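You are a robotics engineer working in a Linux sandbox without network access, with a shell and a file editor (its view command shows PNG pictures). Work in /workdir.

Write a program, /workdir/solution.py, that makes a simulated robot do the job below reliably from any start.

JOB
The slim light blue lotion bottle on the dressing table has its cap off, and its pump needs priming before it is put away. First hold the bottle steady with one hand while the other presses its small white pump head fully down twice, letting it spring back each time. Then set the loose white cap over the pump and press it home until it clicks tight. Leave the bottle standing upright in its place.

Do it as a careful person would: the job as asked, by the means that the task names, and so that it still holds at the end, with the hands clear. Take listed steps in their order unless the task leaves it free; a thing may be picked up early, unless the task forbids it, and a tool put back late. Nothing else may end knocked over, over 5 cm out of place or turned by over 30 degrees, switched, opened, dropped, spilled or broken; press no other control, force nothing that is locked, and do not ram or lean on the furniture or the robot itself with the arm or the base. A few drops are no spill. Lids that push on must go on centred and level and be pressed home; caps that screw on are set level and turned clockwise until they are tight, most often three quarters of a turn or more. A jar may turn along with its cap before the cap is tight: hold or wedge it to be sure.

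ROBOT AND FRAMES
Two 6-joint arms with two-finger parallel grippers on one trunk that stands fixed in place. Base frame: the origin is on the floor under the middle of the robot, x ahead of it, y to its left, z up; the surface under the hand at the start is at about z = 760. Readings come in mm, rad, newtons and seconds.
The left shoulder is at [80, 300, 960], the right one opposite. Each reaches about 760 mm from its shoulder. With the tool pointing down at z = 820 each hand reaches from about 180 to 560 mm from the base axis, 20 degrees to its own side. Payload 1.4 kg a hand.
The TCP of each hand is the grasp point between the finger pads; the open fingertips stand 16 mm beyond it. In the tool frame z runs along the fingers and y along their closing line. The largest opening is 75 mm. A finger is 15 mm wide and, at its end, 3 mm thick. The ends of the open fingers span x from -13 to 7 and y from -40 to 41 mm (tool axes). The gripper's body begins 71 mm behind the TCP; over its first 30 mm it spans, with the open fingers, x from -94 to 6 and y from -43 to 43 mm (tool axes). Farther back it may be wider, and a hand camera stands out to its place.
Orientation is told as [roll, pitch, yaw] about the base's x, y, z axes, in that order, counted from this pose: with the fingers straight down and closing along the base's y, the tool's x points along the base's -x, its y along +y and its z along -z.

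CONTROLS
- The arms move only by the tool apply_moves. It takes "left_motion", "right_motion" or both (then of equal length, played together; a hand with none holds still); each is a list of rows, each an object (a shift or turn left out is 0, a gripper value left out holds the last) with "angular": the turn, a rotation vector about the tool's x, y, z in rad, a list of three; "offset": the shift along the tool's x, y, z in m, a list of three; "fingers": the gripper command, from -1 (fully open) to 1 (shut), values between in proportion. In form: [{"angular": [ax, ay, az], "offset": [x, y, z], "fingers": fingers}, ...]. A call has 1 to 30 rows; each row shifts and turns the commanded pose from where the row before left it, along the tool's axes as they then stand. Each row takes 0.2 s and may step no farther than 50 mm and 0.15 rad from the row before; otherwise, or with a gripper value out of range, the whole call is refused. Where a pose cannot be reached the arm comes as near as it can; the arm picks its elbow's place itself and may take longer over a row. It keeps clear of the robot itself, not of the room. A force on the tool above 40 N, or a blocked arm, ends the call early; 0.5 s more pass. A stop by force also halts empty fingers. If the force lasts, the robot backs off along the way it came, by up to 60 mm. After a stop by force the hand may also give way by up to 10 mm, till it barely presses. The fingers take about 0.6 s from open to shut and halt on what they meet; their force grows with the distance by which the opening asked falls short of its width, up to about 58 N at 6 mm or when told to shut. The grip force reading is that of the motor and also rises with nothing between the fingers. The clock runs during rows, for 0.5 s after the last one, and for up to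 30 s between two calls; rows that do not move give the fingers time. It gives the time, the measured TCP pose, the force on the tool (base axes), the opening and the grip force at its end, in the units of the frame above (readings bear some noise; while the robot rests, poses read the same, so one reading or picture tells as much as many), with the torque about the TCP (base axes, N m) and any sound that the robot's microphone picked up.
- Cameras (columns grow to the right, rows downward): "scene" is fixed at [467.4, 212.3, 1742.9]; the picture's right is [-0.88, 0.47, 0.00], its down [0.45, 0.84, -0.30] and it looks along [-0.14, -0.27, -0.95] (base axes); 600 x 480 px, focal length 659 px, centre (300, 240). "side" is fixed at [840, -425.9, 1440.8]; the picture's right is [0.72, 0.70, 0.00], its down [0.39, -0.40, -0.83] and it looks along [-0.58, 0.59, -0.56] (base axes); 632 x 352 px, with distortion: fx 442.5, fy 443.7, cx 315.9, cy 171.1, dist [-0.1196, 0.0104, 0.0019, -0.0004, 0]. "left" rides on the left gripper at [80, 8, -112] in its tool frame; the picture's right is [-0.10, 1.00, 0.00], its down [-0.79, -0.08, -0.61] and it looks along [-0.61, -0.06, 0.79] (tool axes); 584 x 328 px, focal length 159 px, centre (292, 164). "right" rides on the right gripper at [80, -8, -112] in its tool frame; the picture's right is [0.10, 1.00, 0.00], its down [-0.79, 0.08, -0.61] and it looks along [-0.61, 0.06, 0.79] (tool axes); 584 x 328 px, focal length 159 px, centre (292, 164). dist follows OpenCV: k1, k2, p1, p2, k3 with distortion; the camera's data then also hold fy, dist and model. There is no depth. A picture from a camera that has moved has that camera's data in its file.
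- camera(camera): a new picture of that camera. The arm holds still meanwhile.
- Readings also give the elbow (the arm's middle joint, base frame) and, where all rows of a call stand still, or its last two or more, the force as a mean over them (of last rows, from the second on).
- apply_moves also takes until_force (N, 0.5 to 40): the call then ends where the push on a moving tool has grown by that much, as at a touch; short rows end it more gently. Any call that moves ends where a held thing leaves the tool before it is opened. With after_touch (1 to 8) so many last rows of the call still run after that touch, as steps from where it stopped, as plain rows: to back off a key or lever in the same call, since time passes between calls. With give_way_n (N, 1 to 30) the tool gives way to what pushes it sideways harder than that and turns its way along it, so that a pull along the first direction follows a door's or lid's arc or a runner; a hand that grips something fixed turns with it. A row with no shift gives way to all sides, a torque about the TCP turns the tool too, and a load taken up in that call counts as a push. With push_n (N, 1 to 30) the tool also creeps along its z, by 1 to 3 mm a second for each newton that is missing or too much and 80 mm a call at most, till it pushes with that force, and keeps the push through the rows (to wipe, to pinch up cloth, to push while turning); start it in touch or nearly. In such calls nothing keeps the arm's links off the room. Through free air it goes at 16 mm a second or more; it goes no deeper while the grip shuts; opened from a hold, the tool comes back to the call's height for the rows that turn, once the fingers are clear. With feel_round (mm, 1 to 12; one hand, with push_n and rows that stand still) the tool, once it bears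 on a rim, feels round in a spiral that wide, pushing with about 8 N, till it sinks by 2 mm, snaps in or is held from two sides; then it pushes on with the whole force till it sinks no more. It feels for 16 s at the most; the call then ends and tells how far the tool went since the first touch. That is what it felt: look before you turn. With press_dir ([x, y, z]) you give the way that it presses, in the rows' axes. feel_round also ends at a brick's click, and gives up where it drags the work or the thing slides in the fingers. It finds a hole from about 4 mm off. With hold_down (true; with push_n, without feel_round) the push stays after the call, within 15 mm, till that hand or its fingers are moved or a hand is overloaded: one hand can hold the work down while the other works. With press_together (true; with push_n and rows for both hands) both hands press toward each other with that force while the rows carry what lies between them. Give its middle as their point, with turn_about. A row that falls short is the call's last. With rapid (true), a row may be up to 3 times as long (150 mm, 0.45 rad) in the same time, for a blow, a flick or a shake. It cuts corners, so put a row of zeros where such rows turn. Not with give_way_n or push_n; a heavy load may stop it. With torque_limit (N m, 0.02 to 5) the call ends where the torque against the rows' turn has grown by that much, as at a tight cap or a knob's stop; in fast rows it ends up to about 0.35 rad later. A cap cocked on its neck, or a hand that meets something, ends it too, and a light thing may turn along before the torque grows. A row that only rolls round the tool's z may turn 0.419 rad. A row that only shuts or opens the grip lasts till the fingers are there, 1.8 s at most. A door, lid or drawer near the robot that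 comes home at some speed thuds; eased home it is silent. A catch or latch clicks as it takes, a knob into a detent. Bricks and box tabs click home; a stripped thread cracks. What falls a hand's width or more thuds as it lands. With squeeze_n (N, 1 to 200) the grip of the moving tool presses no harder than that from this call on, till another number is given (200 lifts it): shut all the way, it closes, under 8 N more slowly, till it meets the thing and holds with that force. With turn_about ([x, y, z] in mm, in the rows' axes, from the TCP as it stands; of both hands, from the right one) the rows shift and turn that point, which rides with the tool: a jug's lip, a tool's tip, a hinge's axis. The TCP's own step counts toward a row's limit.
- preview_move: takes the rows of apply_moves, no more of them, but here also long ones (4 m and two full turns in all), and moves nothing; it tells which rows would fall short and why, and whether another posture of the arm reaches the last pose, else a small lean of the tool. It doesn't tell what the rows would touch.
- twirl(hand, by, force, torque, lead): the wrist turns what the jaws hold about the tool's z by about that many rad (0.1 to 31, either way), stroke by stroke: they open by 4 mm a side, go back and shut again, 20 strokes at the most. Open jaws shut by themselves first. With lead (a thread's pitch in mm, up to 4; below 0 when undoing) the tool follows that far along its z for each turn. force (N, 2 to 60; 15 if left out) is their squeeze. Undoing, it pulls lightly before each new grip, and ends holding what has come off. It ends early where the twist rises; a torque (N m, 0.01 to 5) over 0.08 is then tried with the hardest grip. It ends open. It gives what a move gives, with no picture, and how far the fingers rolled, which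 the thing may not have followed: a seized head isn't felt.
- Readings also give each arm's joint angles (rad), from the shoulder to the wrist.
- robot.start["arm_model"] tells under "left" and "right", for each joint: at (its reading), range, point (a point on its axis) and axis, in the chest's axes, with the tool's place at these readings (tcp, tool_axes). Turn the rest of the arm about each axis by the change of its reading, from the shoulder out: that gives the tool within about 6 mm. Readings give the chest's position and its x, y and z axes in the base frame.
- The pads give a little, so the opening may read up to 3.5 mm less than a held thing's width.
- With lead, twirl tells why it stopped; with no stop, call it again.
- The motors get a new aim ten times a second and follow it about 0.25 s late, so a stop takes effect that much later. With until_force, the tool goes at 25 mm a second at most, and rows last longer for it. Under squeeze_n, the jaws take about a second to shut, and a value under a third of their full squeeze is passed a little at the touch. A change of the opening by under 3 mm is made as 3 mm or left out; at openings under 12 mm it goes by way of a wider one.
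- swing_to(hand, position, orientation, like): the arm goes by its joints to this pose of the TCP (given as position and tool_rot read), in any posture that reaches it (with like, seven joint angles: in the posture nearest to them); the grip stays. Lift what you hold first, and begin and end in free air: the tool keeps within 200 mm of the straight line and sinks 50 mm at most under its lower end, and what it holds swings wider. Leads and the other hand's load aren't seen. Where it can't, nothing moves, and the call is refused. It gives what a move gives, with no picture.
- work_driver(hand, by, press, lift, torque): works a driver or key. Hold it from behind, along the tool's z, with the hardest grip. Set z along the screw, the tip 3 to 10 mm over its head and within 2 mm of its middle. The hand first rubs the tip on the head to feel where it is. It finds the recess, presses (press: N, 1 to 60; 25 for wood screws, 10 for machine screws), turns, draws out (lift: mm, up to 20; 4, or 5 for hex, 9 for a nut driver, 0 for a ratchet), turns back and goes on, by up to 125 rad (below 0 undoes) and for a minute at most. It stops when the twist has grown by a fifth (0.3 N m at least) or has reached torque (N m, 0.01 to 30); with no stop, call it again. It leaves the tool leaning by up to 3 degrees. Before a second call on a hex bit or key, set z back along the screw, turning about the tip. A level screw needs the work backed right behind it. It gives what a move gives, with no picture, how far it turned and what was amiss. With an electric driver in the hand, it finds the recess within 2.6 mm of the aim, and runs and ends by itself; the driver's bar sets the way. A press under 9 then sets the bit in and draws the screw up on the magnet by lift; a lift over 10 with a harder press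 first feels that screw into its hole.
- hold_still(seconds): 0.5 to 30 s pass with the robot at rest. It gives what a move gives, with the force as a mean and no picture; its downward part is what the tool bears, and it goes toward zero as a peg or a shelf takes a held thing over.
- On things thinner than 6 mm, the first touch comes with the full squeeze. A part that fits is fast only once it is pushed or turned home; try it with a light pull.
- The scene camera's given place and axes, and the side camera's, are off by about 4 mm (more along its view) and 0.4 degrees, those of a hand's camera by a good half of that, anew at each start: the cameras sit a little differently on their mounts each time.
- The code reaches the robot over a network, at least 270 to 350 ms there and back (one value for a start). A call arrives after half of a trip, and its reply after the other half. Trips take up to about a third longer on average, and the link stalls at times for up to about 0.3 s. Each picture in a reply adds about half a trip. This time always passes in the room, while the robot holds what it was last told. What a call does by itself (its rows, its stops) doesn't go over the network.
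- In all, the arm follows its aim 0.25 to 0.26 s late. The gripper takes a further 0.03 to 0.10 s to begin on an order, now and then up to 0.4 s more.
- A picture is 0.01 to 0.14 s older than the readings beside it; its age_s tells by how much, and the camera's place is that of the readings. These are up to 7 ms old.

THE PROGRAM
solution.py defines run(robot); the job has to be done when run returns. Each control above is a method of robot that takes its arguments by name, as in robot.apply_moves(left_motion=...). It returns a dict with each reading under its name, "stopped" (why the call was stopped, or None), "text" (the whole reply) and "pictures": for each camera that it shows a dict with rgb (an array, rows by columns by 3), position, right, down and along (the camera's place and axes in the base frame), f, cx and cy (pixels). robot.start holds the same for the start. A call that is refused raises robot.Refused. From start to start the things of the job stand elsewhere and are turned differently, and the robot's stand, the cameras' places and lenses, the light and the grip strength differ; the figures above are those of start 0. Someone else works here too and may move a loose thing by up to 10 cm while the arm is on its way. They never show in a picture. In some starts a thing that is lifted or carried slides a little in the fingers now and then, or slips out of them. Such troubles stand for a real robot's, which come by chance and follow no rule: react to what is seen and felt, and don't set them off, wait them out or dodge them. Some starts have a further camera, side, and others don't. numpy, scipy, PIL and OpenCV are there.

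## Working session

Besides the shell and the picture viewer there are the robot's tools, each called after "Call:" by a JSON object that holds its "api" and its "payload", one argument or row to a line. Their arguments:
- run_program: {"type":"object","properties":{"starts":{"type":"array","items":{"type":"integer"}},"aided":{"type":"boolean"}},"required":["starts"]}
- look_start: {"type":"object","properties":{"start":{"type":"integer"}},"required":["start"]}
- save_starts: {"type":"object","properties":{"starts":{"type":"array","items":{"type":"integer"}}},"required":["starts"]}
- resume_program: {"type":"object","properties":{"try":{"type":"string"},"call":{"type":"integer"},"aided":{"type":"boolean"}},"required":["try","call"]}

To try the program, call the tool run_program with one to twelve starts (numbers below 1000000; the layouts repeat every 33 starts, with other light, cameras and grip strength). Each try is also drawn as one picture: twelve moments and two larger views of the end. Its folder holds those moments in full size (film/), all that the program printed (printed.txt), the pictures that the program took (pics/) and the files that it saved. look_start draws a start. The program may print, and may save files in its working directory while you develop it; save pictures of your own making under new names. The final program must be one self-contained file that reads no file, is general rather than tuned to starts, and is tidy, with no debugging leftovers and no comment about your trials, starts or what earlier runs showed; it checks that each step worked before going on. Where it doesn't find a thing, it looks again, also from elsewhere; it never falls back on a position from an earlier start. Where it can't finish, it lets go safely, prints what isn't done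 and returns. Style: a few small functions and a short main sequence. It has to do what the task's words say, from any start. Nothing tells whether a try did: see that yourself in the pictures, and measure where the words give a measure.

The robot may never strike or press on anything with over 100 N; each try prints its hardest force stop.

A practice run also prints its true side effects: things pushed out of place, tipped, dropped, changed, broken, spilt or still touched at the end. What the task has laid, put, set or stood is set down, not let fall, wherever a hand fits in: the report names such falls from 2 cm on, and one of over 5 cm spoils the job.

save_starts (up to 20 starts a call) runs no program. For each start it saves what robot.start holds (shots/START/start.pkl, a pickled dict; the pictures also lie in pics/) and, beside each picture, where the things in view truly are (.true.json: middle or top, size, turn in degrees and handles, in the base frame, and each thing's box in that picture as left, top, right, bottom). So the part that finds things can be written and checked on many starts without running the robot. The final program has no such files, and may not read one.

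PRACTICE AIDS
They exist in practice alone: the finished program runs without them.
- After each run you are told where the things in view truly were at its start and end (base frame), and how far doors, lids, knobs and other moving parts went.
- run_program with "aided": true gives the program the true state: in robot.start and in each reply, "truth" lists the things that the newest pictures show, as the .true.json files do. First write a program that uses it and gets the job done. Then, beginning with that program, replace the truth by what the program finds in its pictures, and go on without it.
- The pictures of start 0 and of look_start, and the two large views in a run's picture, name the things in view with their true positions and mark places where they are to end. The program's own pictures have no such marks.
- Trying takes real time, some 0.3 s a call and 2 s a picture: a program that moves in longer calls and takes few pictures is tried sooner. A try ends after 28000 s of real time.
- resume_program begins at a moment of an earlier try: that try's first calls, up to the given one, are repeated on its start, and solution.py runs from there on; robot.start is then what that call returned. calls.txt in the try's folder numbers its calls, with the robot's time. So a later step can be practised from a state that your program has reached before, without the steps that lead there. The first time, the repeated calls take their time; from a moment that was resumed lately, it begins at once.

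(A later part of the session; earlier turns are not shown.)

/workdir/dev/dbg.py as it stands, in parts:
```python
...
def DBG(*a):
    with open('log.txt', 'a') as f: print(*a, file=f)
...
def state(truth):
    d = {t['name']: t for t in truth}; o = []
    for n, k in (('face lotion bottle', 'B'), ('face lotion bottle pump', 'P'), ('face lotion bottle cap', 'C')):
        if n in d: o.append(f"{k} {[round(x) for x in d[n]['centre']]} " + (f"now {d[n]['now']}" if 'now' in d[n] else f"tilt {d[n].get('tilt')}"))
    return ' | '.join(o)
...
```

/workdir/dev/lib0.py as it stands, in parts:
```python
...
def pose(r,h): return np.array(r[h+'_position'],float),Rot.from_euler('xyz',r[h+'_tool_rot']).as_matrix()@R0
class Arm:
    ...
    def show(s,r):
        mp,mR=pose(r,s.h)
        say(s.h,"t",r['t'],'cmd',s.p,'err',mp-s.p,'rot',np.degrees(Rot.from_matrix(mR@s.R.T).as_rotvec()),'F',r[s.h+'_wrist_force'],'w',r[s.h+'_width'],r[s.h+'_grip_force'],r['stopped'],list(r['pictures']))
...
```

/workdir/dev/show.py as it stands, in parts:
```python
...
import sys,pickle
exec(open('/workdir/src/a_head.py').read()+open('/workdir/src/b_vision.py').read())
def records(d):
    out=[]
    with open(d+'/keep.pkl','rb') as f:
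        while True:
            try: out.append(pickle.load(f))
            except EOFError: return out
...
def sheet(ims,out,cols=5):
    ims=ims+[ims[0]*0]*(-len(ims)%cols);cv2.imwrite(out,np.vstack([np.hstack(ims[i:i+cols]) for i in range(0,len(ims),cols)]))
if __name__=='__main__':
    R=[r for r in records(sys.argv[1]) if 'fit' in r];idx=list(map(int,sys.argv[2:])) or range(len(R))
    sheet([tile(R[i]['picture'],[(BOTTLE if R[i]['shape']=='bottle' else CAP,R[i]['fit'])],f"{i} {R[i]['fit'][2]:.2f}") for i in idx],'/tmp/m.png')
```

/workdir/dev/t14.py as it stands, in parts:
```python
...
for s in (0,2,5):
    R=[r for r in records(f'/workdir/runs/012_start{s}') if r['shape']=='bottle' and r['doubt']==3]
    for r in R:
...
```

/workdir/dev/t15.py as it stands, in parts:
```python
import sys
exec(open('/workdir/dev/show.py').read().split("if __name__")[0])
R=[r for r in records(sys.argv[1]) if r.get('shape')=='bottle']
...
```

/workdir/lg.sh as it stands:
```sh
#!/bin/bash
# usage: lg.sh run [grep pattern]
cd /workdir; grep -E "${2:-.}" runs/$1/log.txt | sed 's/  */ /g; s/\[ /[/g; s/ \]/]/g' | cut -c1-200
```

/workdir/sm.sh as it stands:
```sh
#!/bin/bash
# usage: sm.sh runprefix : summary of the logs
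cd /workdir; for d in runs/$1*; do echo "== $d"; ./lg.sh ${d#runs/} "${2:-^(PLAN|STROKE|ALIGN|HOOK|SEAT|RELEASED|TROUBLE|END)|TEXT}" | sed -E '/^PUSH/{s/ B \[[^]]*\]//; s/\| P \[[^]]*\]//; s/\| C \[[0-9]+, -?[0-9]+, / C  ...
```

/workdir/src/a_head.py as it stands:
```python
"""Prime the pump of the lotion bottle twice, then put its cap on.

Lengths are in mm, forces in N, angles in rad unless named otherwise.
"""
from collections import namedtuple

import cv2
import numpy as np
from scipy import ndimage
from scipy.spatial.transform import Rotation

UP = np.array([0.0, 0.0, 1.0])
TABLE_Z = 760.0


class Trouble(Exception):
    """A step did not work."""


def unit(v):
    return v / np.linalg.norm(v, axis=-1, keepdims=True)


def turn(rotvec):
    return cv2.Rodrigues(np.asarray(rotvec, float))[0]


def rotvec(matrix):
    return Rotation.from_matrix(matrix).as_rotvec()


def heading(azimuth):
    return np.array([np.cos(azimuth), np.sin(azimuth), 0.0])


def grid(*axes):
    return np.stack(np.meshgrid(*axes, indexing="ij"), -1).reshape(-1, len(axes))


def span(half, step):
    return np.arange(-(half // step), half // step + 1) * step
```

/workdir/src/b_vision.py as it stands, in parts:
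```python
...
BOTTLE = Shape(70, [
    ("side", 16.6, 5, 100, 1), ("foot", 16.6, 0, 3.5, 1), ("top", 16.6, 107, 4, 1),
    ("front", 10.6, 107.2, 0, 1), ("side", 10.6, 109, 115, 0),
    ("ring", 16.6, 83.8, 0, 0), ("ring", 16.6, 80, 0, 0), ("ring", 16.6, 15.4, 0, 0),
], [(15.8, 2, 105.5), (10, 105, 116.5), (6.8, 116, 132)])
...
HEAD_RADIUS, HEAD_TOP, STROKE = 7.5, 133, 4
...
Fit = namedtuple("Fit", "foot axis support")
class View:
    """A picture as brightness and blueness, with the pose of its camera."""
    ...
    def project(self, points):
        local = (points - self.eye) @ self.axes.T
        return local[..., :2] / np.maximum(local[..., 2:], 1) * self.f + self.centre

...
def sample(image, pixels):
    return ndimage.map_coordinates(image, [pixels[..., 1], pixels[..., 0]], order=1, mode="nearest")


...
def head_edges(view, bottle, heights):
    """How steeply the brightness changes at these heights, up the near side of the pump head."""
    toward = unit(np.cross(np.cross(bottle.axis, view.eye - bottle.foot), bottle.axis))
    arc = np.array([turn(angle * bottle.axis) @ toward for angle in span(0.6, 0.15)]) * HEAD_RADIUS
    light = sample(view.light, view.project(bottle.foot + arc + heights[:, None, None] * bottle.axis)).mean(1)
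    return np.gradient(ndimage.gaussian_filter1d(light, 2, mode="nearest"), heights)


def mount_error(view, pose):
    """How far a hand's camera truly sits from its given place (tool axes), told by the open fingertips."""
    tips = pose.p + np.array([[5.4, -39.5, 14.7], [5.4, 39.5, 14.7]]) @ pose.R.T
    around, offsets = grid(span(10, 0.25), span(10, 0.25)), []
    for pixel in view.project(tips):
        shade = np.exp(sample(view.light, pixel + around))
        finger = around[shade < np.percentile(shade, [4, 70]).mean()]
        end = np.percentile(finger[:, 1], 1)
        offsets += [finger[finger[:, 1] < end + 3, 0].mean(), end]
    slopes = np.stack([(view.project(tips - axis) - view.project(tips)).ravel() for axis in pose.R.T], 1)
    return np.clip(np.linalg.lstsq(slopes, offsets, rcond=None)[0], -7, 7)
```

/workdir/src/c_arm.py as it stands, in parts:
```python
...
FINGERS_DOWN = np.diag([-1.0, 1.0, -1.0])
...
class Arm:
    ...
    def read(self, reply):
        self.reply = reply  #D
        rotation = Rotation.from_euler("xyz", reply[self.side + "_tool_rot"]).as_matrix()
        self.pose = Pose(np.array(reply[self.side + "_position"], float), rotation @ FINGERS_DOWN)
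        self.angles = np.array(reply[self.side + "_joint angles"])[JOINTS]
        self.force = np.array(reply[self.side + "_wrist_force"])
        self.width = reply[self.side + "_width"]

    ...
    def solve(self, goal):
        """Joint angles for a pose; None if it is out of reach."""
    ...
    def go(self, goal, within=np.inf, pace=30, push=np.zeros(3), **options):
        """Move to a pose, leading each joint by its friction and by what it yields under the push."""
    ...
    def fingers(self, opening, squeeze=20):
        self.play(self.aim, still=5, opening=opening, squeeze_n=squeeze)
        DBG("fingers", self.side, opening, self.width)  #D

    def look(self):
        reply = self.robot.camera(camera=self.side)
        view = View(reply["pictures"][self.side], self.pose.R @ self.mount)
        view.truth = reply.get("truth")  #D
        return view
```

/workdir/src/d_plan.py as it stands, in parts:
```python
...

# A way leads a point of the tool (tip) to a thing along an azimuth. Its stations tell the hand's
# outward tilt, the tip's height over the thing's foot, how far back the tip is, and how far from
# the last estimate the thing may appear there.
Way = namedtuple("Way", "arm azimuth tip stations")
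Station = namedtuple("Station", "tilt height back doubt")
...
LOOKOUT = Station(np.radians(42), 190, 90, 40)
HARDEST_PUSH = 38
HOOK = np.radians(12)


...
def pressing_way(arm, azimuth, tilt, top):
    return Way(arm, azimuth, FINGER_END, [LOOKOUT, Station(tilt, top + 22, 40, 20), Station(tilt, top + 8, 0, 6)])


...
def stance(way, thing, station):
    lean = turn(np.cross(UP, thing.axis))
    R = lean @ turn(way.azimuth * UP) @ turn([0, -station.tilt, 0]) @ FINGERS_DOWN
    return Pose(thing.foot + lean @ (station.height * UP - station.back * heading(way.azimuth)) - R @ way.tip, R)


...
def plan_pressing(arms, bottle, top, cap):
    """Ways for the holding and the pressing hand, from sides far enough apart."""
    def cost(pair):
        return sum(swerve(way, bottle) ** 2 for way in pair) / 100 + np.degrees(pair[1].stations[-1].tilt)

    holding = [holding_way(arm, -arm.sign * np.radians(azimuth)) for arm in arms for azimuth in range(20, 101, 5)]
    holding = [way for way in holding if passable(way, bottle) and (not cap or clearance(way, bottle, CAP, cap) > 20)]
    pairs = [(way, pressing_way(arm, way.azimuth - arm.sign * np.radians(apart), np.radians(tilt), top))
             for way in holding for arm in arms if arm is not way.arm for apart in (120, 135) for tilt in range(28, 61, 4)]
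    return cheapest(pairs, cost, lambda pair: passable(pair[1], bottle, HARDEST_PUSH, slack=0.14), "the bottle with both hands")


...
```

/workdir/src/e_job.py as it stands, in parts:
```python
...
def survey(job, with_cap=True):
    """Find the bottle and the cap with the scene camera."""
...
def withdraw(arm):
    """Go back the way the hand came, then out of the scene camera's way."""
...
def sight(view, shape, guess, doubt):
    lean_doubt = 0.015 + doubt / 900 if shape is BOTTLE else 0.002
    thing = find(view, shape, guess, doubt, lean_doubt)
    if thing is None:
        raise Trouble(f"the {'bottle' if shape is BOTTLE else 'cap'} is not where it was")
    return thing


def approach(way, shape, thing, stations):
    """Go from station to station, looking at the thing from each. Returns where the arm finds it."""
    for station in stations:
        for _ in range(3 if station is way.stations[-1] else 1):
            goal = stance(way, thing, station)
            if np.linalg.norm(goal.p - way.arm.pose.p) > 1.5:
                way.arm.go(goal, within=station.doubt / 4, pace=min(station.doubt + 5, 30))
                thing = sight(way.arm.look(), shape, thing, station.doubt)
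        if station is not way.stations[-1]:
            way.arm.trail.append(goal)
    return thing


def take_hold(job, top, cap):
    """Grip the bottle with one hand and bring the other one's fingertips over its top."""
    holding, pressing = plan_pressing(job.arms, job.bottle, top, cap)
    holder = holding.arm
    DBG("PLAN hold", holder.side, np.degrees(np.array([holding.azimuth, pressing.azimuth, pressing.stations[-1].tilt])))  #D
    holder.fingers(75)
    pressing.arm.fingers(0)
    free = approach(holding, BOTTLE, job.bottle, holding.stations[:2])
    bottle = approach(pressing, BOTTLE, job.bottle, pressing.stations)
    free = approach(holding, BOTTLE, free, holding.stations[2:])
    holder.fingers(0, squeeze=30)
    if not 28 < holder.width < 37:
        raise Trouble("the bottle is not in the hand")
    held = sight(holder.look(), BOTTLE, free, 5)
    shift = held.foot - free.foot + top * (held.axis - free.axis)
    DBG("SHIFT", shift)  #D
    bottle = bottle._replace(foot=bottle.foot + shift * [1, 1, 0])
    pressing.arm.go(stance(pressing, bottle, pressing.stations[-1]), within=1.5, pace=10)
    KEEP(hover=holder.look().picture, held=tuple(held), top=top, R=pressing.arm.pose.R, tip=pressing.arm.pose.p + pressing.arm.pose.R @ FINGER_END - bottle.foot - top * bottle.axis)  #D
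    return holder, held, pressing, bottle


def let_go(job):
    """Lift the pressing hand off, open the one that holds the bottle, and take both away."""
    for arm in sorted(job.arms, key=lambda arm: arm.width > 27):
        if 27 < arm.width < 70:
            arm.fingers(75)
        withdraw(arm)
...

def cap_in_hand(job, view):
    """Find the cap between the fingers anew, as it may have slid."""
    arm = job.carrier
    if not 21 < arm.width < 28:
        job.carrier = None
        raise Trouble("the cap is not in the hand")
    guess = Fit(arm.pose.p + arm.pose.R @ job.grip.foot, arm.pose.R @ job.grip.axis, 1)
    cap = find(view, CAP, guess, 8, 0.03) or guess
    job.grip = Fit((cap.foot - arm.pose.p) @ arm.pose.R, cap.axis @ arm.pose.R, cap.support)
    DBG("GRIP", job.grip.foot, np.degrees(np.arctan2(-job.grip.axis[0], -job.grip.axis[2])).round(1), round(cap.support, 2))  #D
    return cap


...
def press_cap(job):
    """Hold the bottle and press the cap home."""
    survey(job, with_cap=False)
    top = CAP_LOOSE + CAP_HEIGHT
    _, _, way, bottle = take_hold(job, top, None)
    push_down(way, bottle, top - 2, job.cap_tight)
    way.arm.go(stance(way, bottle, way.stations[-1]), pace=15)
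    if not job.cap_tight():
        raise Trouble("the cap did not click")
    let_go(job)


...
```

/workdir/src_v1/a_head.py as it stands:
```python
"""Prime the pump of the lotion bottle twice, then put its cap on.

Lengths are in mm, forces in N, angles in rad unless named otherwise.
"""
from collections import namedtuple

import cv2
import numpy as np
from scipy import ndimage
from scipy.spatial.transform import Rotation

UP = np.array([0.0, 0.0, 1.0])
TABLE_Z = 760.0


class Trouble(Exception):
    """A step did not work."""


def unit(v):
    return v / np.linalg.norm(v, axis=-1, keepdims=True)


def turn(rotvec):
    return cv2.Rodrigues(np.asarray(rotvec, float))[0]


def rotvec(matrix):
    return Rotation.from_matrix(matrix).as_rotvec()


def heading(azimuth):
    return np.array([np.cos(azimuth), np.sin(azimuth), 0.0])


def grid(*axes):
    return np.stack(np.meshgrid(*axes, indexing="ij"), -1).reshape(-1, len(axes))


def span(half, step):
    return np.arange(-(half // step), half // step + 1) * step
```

```bash
cd /workdir && ./lg.sh 019_start5 '^B (28|40|48)' | cut -c1-90; cat > dev/t16.py <<'EOF'
import sys,glob
exec(open('/workdir/dev/show.py').read().split("if __name__")[0])
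def fingertip(view, bottle, top):
    across = unit(np.cross(bottle.axis, view.eye - bottle.foot))
    places = grid(span(12, 0.5), top + np.arange(5, 30, 0.5))
    def shade(*offsets):
        points = bottle.foot + (places + np.array(offsets)[:, None]) @ [across, bottle.axis]
        return sample(view.light, view.project(points)).mean(0)
    around = np.min([shade((-3, 0), (-4.5, 1.5), (-6, 3)), shade((3, 0), (4.5, 1.5), (6, 3)), shade((0, -2), (-1.5, -1.5), (1.5, -1.5))], axis=0)
    score = around - shade((0, 2.5), (0, 4), (-1, 5), (1, 5))
    return places[score.argmax()], score.max(), across
ims=[]
for d,dd in (('018_start0',5),('018_start7',5),('012_start0',3),('012_start2',3),('012_start5',3)):
    R=[r for r in records('/workdir/runs/'+d) if r.get('shape')=='bottle' and r['doubt']==dd and [t for t in r['truth'] if t['name']=='face lotion bottle pump'][0]['now']==0]
    for r in R[::max(len(R)//8,1)][:8] if dd==5 else R[:3]:
        v=View(r['picture']);b=Fit(*r['fit']);(s,h),sc,ac=fingertip(v,b,133)
        c=v.project(b.foot+135*b.axis);z=4;size=180
        M=np.array([[-z,0,size/2+z*c[0]],[0,-z,size/2+z*c[1]]],float)
        im=cv2.warpAffine(np.ascontiguousarray(r['picture']['rgb'][...,::-1]),M,(size,size),flags=cv2.INTER_CUBIC)
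        cv2.circle(im,tuple(np.round(M@np.r_[v.project(b.foot+s*ac+h*b.axis),1]).astype(int)),2,(0,0,255),-1)
        cv2.putText(im,f"{s} {h} {sc:.2f}",(3,173),0,0.45,(0,255,255),1);ims.append(im)
sheet(ims,'/tmp/m.png',7)
EOF
python3 dev/t16.py
```

```text
B 28 10 Fz 10.3 lag 48.8 0.151 [0.1 4.8 2.9 7.3 0.6 -0.1]
B 28 20 Fz 19.0 lag 93.7 0.296 [-0.2 9.8 5.4 14.4 0.8 -0.]
B 28 24 Fz 19.2 lag 103.3 0.327 [-0.3 10.1 6.5 16.2 0.8 -0.4]
B 28 27 Fz 22.1 lag 116.8 0.368 [-0.1 11.3 8.1 17.3 1. 0.1]
B 28 29 Fz 23.9 lag 127.3 0.405 [-0.3 12.3 8.6 19.7 1.2 0.1]
B 28 31 Fz 22.5 lag 131.7 0.424 [-0.3 12.5 8.7 21. 1.2 -0.]
B 28 33 Fz 24.7 lag 139.9 0.45 [-0.2 13.1 9.8 22.2 1.2 0.]
B 28 35 Fz 27.0 lag 148.6 0.479 [-0.1 13.9 10.4 23.6 1.5 0.1]
B 28 37 Fz 28.4 lag 157.2 0.509 [-0.5 14.8 11. 25.1 1.5 -0.]
B 28 39 Fz 29.9 lag 165.8 0.54 [-0.4 15.8 11.7 26.6 1.7 0.2]
B 28 41 Fz 31.2 lag 174.2 0.569 [-0.5 16.6 12.3 28.1 1.7 0.]
B 28 43 Fz 33.1 lag 182.6 0.598 [-0.5 17.4 13. 29.4 1.8 -0.]
B 28 45 Fz 33.6 lag 190.8 0.629 [-0.7 18.3 13.6 31. 1.9 -0.1]
B 40 10 Fz 8.3 lag 68.5 0.205 [0.1 4.5 4.7 11.4 0.1 0.4]
B 40 20 Fz 15.9 lag 132.8 0.407 [0.2 10. 7.9 23. 0.9 0.]
B 40 24 Fz 19.3 lag 155.8 0.485 [0.3 12. 9.3 27.5 1.1 -0.1]
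B 40 27 Fz 21.9 lag 171.5 0.537 [-0.2 13.4 10.3 30.2 1.2 -0.1]
B 40 29 Fz 23.1 lag 185.1 0.584 [0.1 14.1 11.4 33.1 1.4 -0.1]
B 40 31 Fz 22.7 lag 193.4 0.619 [-0. 14.7 11.4 36. 1.4 0.]
B 40 33 Fz 25.2 lag 203.1 0.654 [-0.2 15.7 11.7 38. 1.5 -0.1]
B 48 10 Fz 22.3 lag 82.9 0.197 [-0.2 10. 4.6 5.1 1. -0.2]
B 48 20 Fz 28.4 lag 146.3 0.41 [-0.2 15. 7. 19.2 1.7 -0.4]
B 48 24 Fz 31.8 lag 176.1 0.509 [-0.4 17.1 8.4 25.2 2. -0.4]
```

View /tmp/m.png

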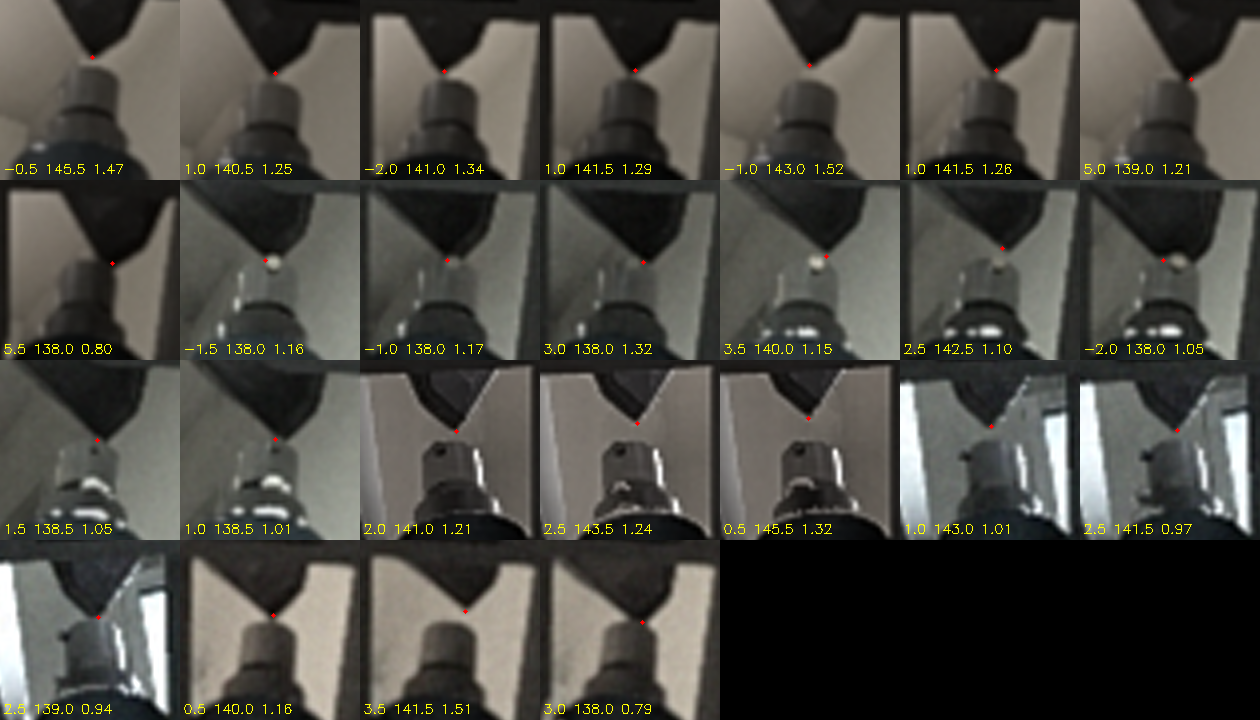

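```bash
cd /workdir && python3 - <<'EOF'
p='/workdir/src/b_vision.py';s=open(p).read()
s=s.replace('''def mount_error(''','''def find_fingertip(view, bottle, top):
    """Where the other hand's dark fingertip appears over the bottle, from its top; None if it doesn't."""
    plane = np.array([unit(np.cross(bottle.axis, view.eye - bottle.foot)), bottle.axis])
    places = grid(span(12, 0.5), np.arange(5, 30, 0.5))

    def shade(offsets):
        points = bottle.foot + top * bottle.axis + (places + np.array(offsets)[:, None]) @ plane
        return sample(view.light, view.project(points)).mean(0)

    beside = np.array([(3, 0), (4.5, 1.5), (6, 3)])
    around = np.min([shade(beside), shade(beside * [-1, 1]), shade([(0, -2), (-1.5, -1.5), (1.5, -1.5)])], axis=0)
    score = around - shade([(0, 2.5), (0, 4), (-1, 5), (1, 5)])
    DBG("TIP", places[score.argmax()], round(score.max(), 2))  #D
    return places[score.argmax()] @ plane if score.max() > 0.3 else None


def mount_error(''')
open(p,'w').write(s)

p='/workdir/src/d_plan.py';s=open(p).read()
s=s.replace('''# A way leads a point of the tool (tip) to a thing along an azimuth. Its stations tell the hand's
# outward tilt, the tip's height over the thing's foot, how far back the tip is, and how far from
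# the last estimate the thing may appear there.
Way = namedtuple("Way", "arm azimuth tip stations")''','''# A way leads a point of the tool (tip) to a thing along an azimuth, the hand leaning with the thing
# or not. Its stations tell the hand's outward tilt, the tip's height over the thing's foot, how far
# back the tip is, and how far from the last estimate the thing may appear there.
Way = namedtuple("Way", "arm azimuth tip stations leans", defaults=[True])''')
s=s.replace('''[LOOKOUT, Station(tilt, top + 22, 40, 20), Station(tilt, top + 8, 0, 6)])''','''[LOOKOUT, Station(tilt, top + 27, 35, 20), Station(tilt, top + 18, 0, 12)], False)''')
s=s.replace('''    R = lean @ turn(way.azimuth * UP) @ turn([0, -station.tilt, 0]) @ FINGERS_DOWN
''','''    R = (lean if way.leans else np.eye(3)) @ turn(way.azimuth * UP) @ turn([0, -station.tilt, 0]) @ FINGERS_DOWN
''')
s=s.replace("HARDEST_PUSH, slack=0.14)","HARDEST_PUSH, slack=0.02)").replace("range(28, 61, 4)","range(26, 61, 2)")
open(p,'w').write(s)

p='/workdir/src/e_job.py';s=open(p).read()
a=s.index('def approach(');b=s.index('def cap_in_hand(')
s=s[:a]+'''def approach(way, shape, thing, stations):
    """Go from station to station, looking at the thing from each. Returns where the arm finds it."""
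    for station in stations:
        for _ in range(2 if station.doubt < 6 else 1):
            goal = stance(way, thing, station)
            if np.linalg.norm(goal.p - way.arm.pose.p) > 1.5:
                way.arm.go(goal, within=station.doubt / 4, pace=min(station.doubt + 5, 30))
                thing = sight(way.arm.look(), shape, thing, station.doubt)
        way.arm.trail.append(goal)
    return thing


def over(way, bottle, height):
    return stance(way, bottle, way.stations[-1]._replace(height=height))


def aim_fingertip(way, bottle, holder, held, top):
    """Centre the pressing fingertip over the bottle's top by the cameras of both hands."""
    for _ in range(4):
        way.arm.go(over(way, bottle, top + 12), within=1.5, pace=10)
        views = way.arm.look(), holder.look()
        fits = sight(views[0], BOTTLE, bottle, 8), sight(views[1], BOTTLE, held, 5)
        tops = [fit.foot + top * fit.axis for fit in fits]
        tip = way.arm.pose.p + way.arm.pose.R @ way.tip
        offset, seen = tip - tops[0], find_fingertip(views[1], fits[1], top)
        DBG("AIM own", offset, "side", seen)  #D
        if seen is not None:
            own, other = (np.eye(3) - np.outer(ray, ray) for ray in (unit(p - v.eye) for p, v in zip(tops, views)))
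            offset = np.linalg.solve(own + other, own @ offset + other @ seen)
        bottle = bottle._replace(foot=tip - offset - top * bottle.axis)
        DBG("AIM", offset)  #D
        if np.linalg.norm(np.cross(offset, bottle.axis)) < 3:
            return bottle
    raise Trouble("the fingertip does not settle over the bottle")


def take_hold(job, top, cap):
    """Grip the bottle with one hand and bring the other one's fingertip over its top."""
    holding, pressing = plan_pressing(job.arms, job.bottle, top, cap)
    holder = holding.arm
    DBG("PLAN hold", holder.side, np.degrees(np.array([holding.azimuth, pressing.azimuth, pressing.stations[-1].tilt])))  #D
    holder.fingers(75)
    pressing.arm.fingers(0)
    held = approach(holding, BOTTLE, job.bottle, holding.stations[:2])
    bottle = approach(pressing, BOTTLE, job.bottle, pressing.stations)
    held = approach(holding, BOTTLE, held, holding.stations[2:])
    holder.fingers(0, squeeze=30)
    if not 28 < holder.width < 37:
        raise Trouble("the bottle is not in the hand")
    held = sight(holder.look(), BOTTLE, held, 5)
    return holder, held, pressing, aim_fingertip(pressing, bottle, holder, held, top)


def let_go(job):
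    """Lift the pressing hand off, open the one that holds the bottle, and take both away."""
    for arm in sorted(job.arms, key=lambda arm: arm.width > 27):
        if 27 < arm.width < 70:
            arm.fingers(75)
        withdraw(arm)


def push_down(way, bottle, height, enough):
    """Press on the bottle's top with the fingertip, harder and harder till it is enough."""
    arm, touch, push = way.arm, over(way, bottle, height), 14
    arm.go(touch, pace=5)
    for _ in range(6):
        arm.go(touch, pace=10, push=-push * UP, still=2)
        lag = np.linalg.norm(arm.aim.p - arm.pose.p)
        DBG("PUSH", round(push), round(lag), arm.force, state(arm.reply.get("truth", [])))  #D
        more = min(33 - arm.force[2], push * (GREATEST_LAG / lag - 1), 12)
        if enough() or more < 1.5:
            return
        push += more


def prime(job):
    """Hold the bottle and work the pump, watching its head with the holding hand's camera."""
    survey(job)
    holder, held, way, bottle = take_hold(job, HEAD_TOP, job.cap)
    heights = np.arange(HEAD_TOP - 7, HEAD_TOP + 2, 0.25)

    def edges():
        view = holder.look()
        return head_edges(view, sight(view, BOTTLE, held, 5), heights)

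    at_rest = edges()
    while job.strokes < 2:
        push_down(way, bottle, HEAD_TOP - STROKE / 2, lambda: way.arm.force[2] > 26)
        pressed, force = edges(), way.arm.force[2]
        way.arm.go(over(way, bottle, HEAD_TOP + 10), within=2, pace=15)
        released, edge = edges(), pressed.argmin()
        DBG("STROKE", heights[edge], round(at_rest[edge], 2), round(pressed[edge], 2), round(released[edge], 2), force)  #D
        if force < 15 or pressed[edge] > min(at_rest[edge], 0) - 0.04 or heights[edge] > HEAD_TOP - STROKE / 2:
            raise Trouble("the pump head did not go down")
        if released[edge] < 0.7 * pressed[edge] + 0.3 * at_rest[edge]:
            raise Trouble("the pump head did not spring back")
        job.strokes += 1
    let_go(job)


'''+s[b:]
s=s.replace('''    way.arm.go(stance(way, bottle, way.stations[-1]), pace=15)
    if not job.cap_tight''','''    way.arm.go(over(way, bottle, top + 10), pace=15)
    if not job.cap_tight''')
open(p,'w').write(s)
p='/workdir/src/d_plan.py';s=open(p).read()
s=s.replace("HARDEST_PUSH = 38\n","HARDEST_PUSH = 38\nGREATEST_LAG = 188      # an arm that trails its command by much more counts as blocked\n")
open(p,'w').write(s)
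EOF
./mk.sh src/d_plan.py src/e_job.py
python3 - <<'EOF'
exec(open('/workdir/dev/show.py').read().split("if __name__")[0])
H=np.arange(126,135,0.25)
for d in ('018_start0','018_start7','017_start7'):
    o=[]
    for r in records('/workdir/runs/'+d):
        if r.get('shape')=='bottle' and r['doubt']==5:
            now=[t for t in r['truth'] if t['name']=='face lotion bottle pump'][0]['now']
            if now: g=head_edges(View(r['picture']),Fit(*r['fit']),H);o.append((now,float(H[g.argmin()]),round(float(g.min()),2)))
    print(d,o)
EOF
```

```text
018_start0 [(4.0, 129.5, -0.33), (4.0, 129.25, -0.25), (4.0, 129.5, -0.17), (2.4, 133.75, -0.14)]
018_start7 []
017_start7 [(4.0, 129.5, -0.45), (4.0, 130.0, -0.31)]
```

Call:
{"api": "run_program", "payload": {
  "starts": [0],
  "aided": true
}}

```text
start 0: the program ran to its end; ended at 234 s after 149 calls; force stops 0; side effects: none; picture: runs/020_start0/film.png
truly, at the start (base frame, mm): face lotion bottle middle [477.0, 45.0, 818.0], turned -167.0 degrees; face lotion bottle pump middle [477.0, 45.0, 886.0], slid to -0.0 (shut 0.0, open 4.0); face lotion bottle cap middle [490.0, 100.0, 775.0], turned -90.0 degrees; expired clay mask jar lid middle [690.0, 240.0, 798.0], turned -90.0 degrees; honey cream jar lid middle [675.0, 415.0, 797.0], turned -75.0 degrees; expired clay mask jar middle [690.0, 240.0, 781.0], turned -90.0 degrees; honey cream jar middle [675.0, 415.0, 780.0], turned -75.0 degrees; aloe cream jar lid middle [710.0, 330.0, 803.0], turned -15.0 degrees; aloe cream jar middle [710.0, 330.0, 782.0], turned -15.0 degrees; lip balm stick cap middle [690.0, 160.0, 816.0], turned -90.0 degrees; lip balm stick middle [690.0, 160.0, 792.0], turned -90.0 degrees; shea butter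 jar lid middle [728.0, 389.0, 795.0], turned -16.0 degrees; shea butter jar middle [728.0, 389.0, 779.0], turned -16.0 degrees; give-away box middle [750.0, -270.0, 805.0], turned -92.0 degrees; enzyme mask jar lid middle [752.0, 294.0, 783.0], turned 5.0 degrees; lip balm stick cap middle [710.0, 110.0, 816.0], turned -70.0 degrees
truly, at the end (base frame, mm): face lotion bottle middle [480.0, 47.0, 818.0], turned -167.0 degrees; face lotion bottle pump middle [480.0, 47.0, 886.0], slid to -0.0 (shut 0.0, open 4.0); face lotion bottle cap middle [480.0, 47.0, 882.0], turned -32.0 degrees; honey cream jar lid middle [675.0, 415.0, 797.0], turned -75.0 degrees; honey cream jar middle [675.0, 415.0, 780.0], turned -75.0 degrees; aloe cream jar lid middle [710.0, 330.0, 803.0], turned -15.0 degrees; expired clay mask jar lid middle [690.0, 240.0, 798.0], turned -90.0 degrees; expired clay mask jar middle [690.0, 240.0, 781.0], turned -90.0 degrees; aloe cream jar middle [710.0, 330.0, 782.0], turned -15.0 degrees; shea butter jar lid middle [728.0, 389.0, 795.0], turned -16.0 degrees; lip balm stick cap middle [690.0, 160.0, 816.0], turned -90.0 degrees; sleep cream jar lid middle [710.0, 495.0, 797.0], turned -132.0 degrees; shea butter jar middle [728.0, 389.0, 779.0], turned -16.0 degrees; lip balm stick middle [690.0, 160.0, 792.0], turned -90.0 degrees; sleep cream jar middle [710.0, 495.0, 781.0], turned -132.0 degrees; give-away box middle [750.0, -270.0, 805.0], turned -92.0 degrees
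truly, parts that move: face lotion bottle pump slides from 0 (shut) to 4 (open) mm: -0 at the start, -0 to 4 on the way, -0 at the end
```

```bash
cd /workdir && ./sm.sh 020 '^(PLAN|AIM|PUSH|STROKE|ALIGN|HOOK|SEAT|RELEASED|TROUBLE|END)|TEXT' | head -70
```

```text
== runs/020_start0
PLAN hold right [65. -55. 26.]
AIM own [-5.5 2.4 22.2] side [6.9 -3.4 14.2]
AIM [3.9 -11.5 7.6]
AIM own [-7.4 10.6 23.4] side [0.1 -0.5 11.5]
AIM [-0. -1. 11.9]
PUSH 14 67 [-0.8 1.2 12.3] tilt 0  now 3.0  C 775] tilt 0
PUSH 26 114 [-0.5 0.5 22.5] tilt 0  now 4.0  C 775] tilt 0
PUSH 36 148 [2.3 -1.4 30.3] tilt 0  now 4.0  C 775] tilt 0
STROKE 129.25 -0.01 -0.2 -0.01 30.3
PUSH 14 66 [-1.3 0.2 13.4] tilt 0  now 3.1  C 775] tilt 0
PUSH 26 109 [-2.1 1.3 20.2] tilt 0  now 4.0  C 775] tilt 0
PUSH 38 154 [1.5 0. 30.7] tilt 0  now 4.0  C 775] tilt 0
STROKE 129.5 -0.0 -0.16 -0.0 30.7
PLAN pick left [-90. 50.]
PLAN cap [-30. 50.1]
ALIGN V [-0. 1.8] 136.6 T 5,2,134.5 Bt 0.0,0.0 Ct 1 Fz -2
ALIGN V [3. 1.3] 139.5 T 5,2,136.5 Bt 0.0,0.0 Ct 0 Fz -0
ALIGN V [-1.4 1.5] 127.4 T 1,2,123.5 Bt 0.0,0.0 Ct 2 Fz 1
HOOK a T -5,1,116.5 Bt 0.0,0.0 Ct 13 Fz -1
HOOK T -4,0,113.5 Bt 0.0,0.0 Ct 14 Fz 2
HOOK T -5,-0,112.3 Bt 2.8,-0.3 Ct 14 Fz 2
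HOOK T -1,-0,108.5 Bt 0.0,0.0 Ct 2 Fz 1
HOOK T -1,-0,108.5 Bt 0.0,0.0 Ct 2 Fz 2
SEAT 111.9 [0.7 -0.8 -0.1] T -1,-0,108.5 Bt 0.0,0.0 Ct 2 Fz 2
RELEASED T -1,-0,108.5 Bt 0.0,0.0 Ct 0 Fz 1
PLAN hold right [65. -55. 26.]
AIM own [-5.3 3.5 22.2] side [5.3 -2.6 9.1]
AIM [3.6 -8.5 7.]
AIM own [-5.1 7.5 22.8] side [1.1 -0.9 10.5]
AIM [1.2 -1.6 12.1]
PUSH 14 61 [-2.9 1. 11.] tilt 0  now -0.0  C 883] tilt 4
 TEXT ['heard: snap']
PUSH 26 112 [-1.1 0.6 24.] tilt 0  now -0.0  C 882] tilt 1
END 2 True B [480, 47, 818] tilt 0 | P [480, 47, 886] now -0.0 | C [480, 47, 882] tilt 0
```

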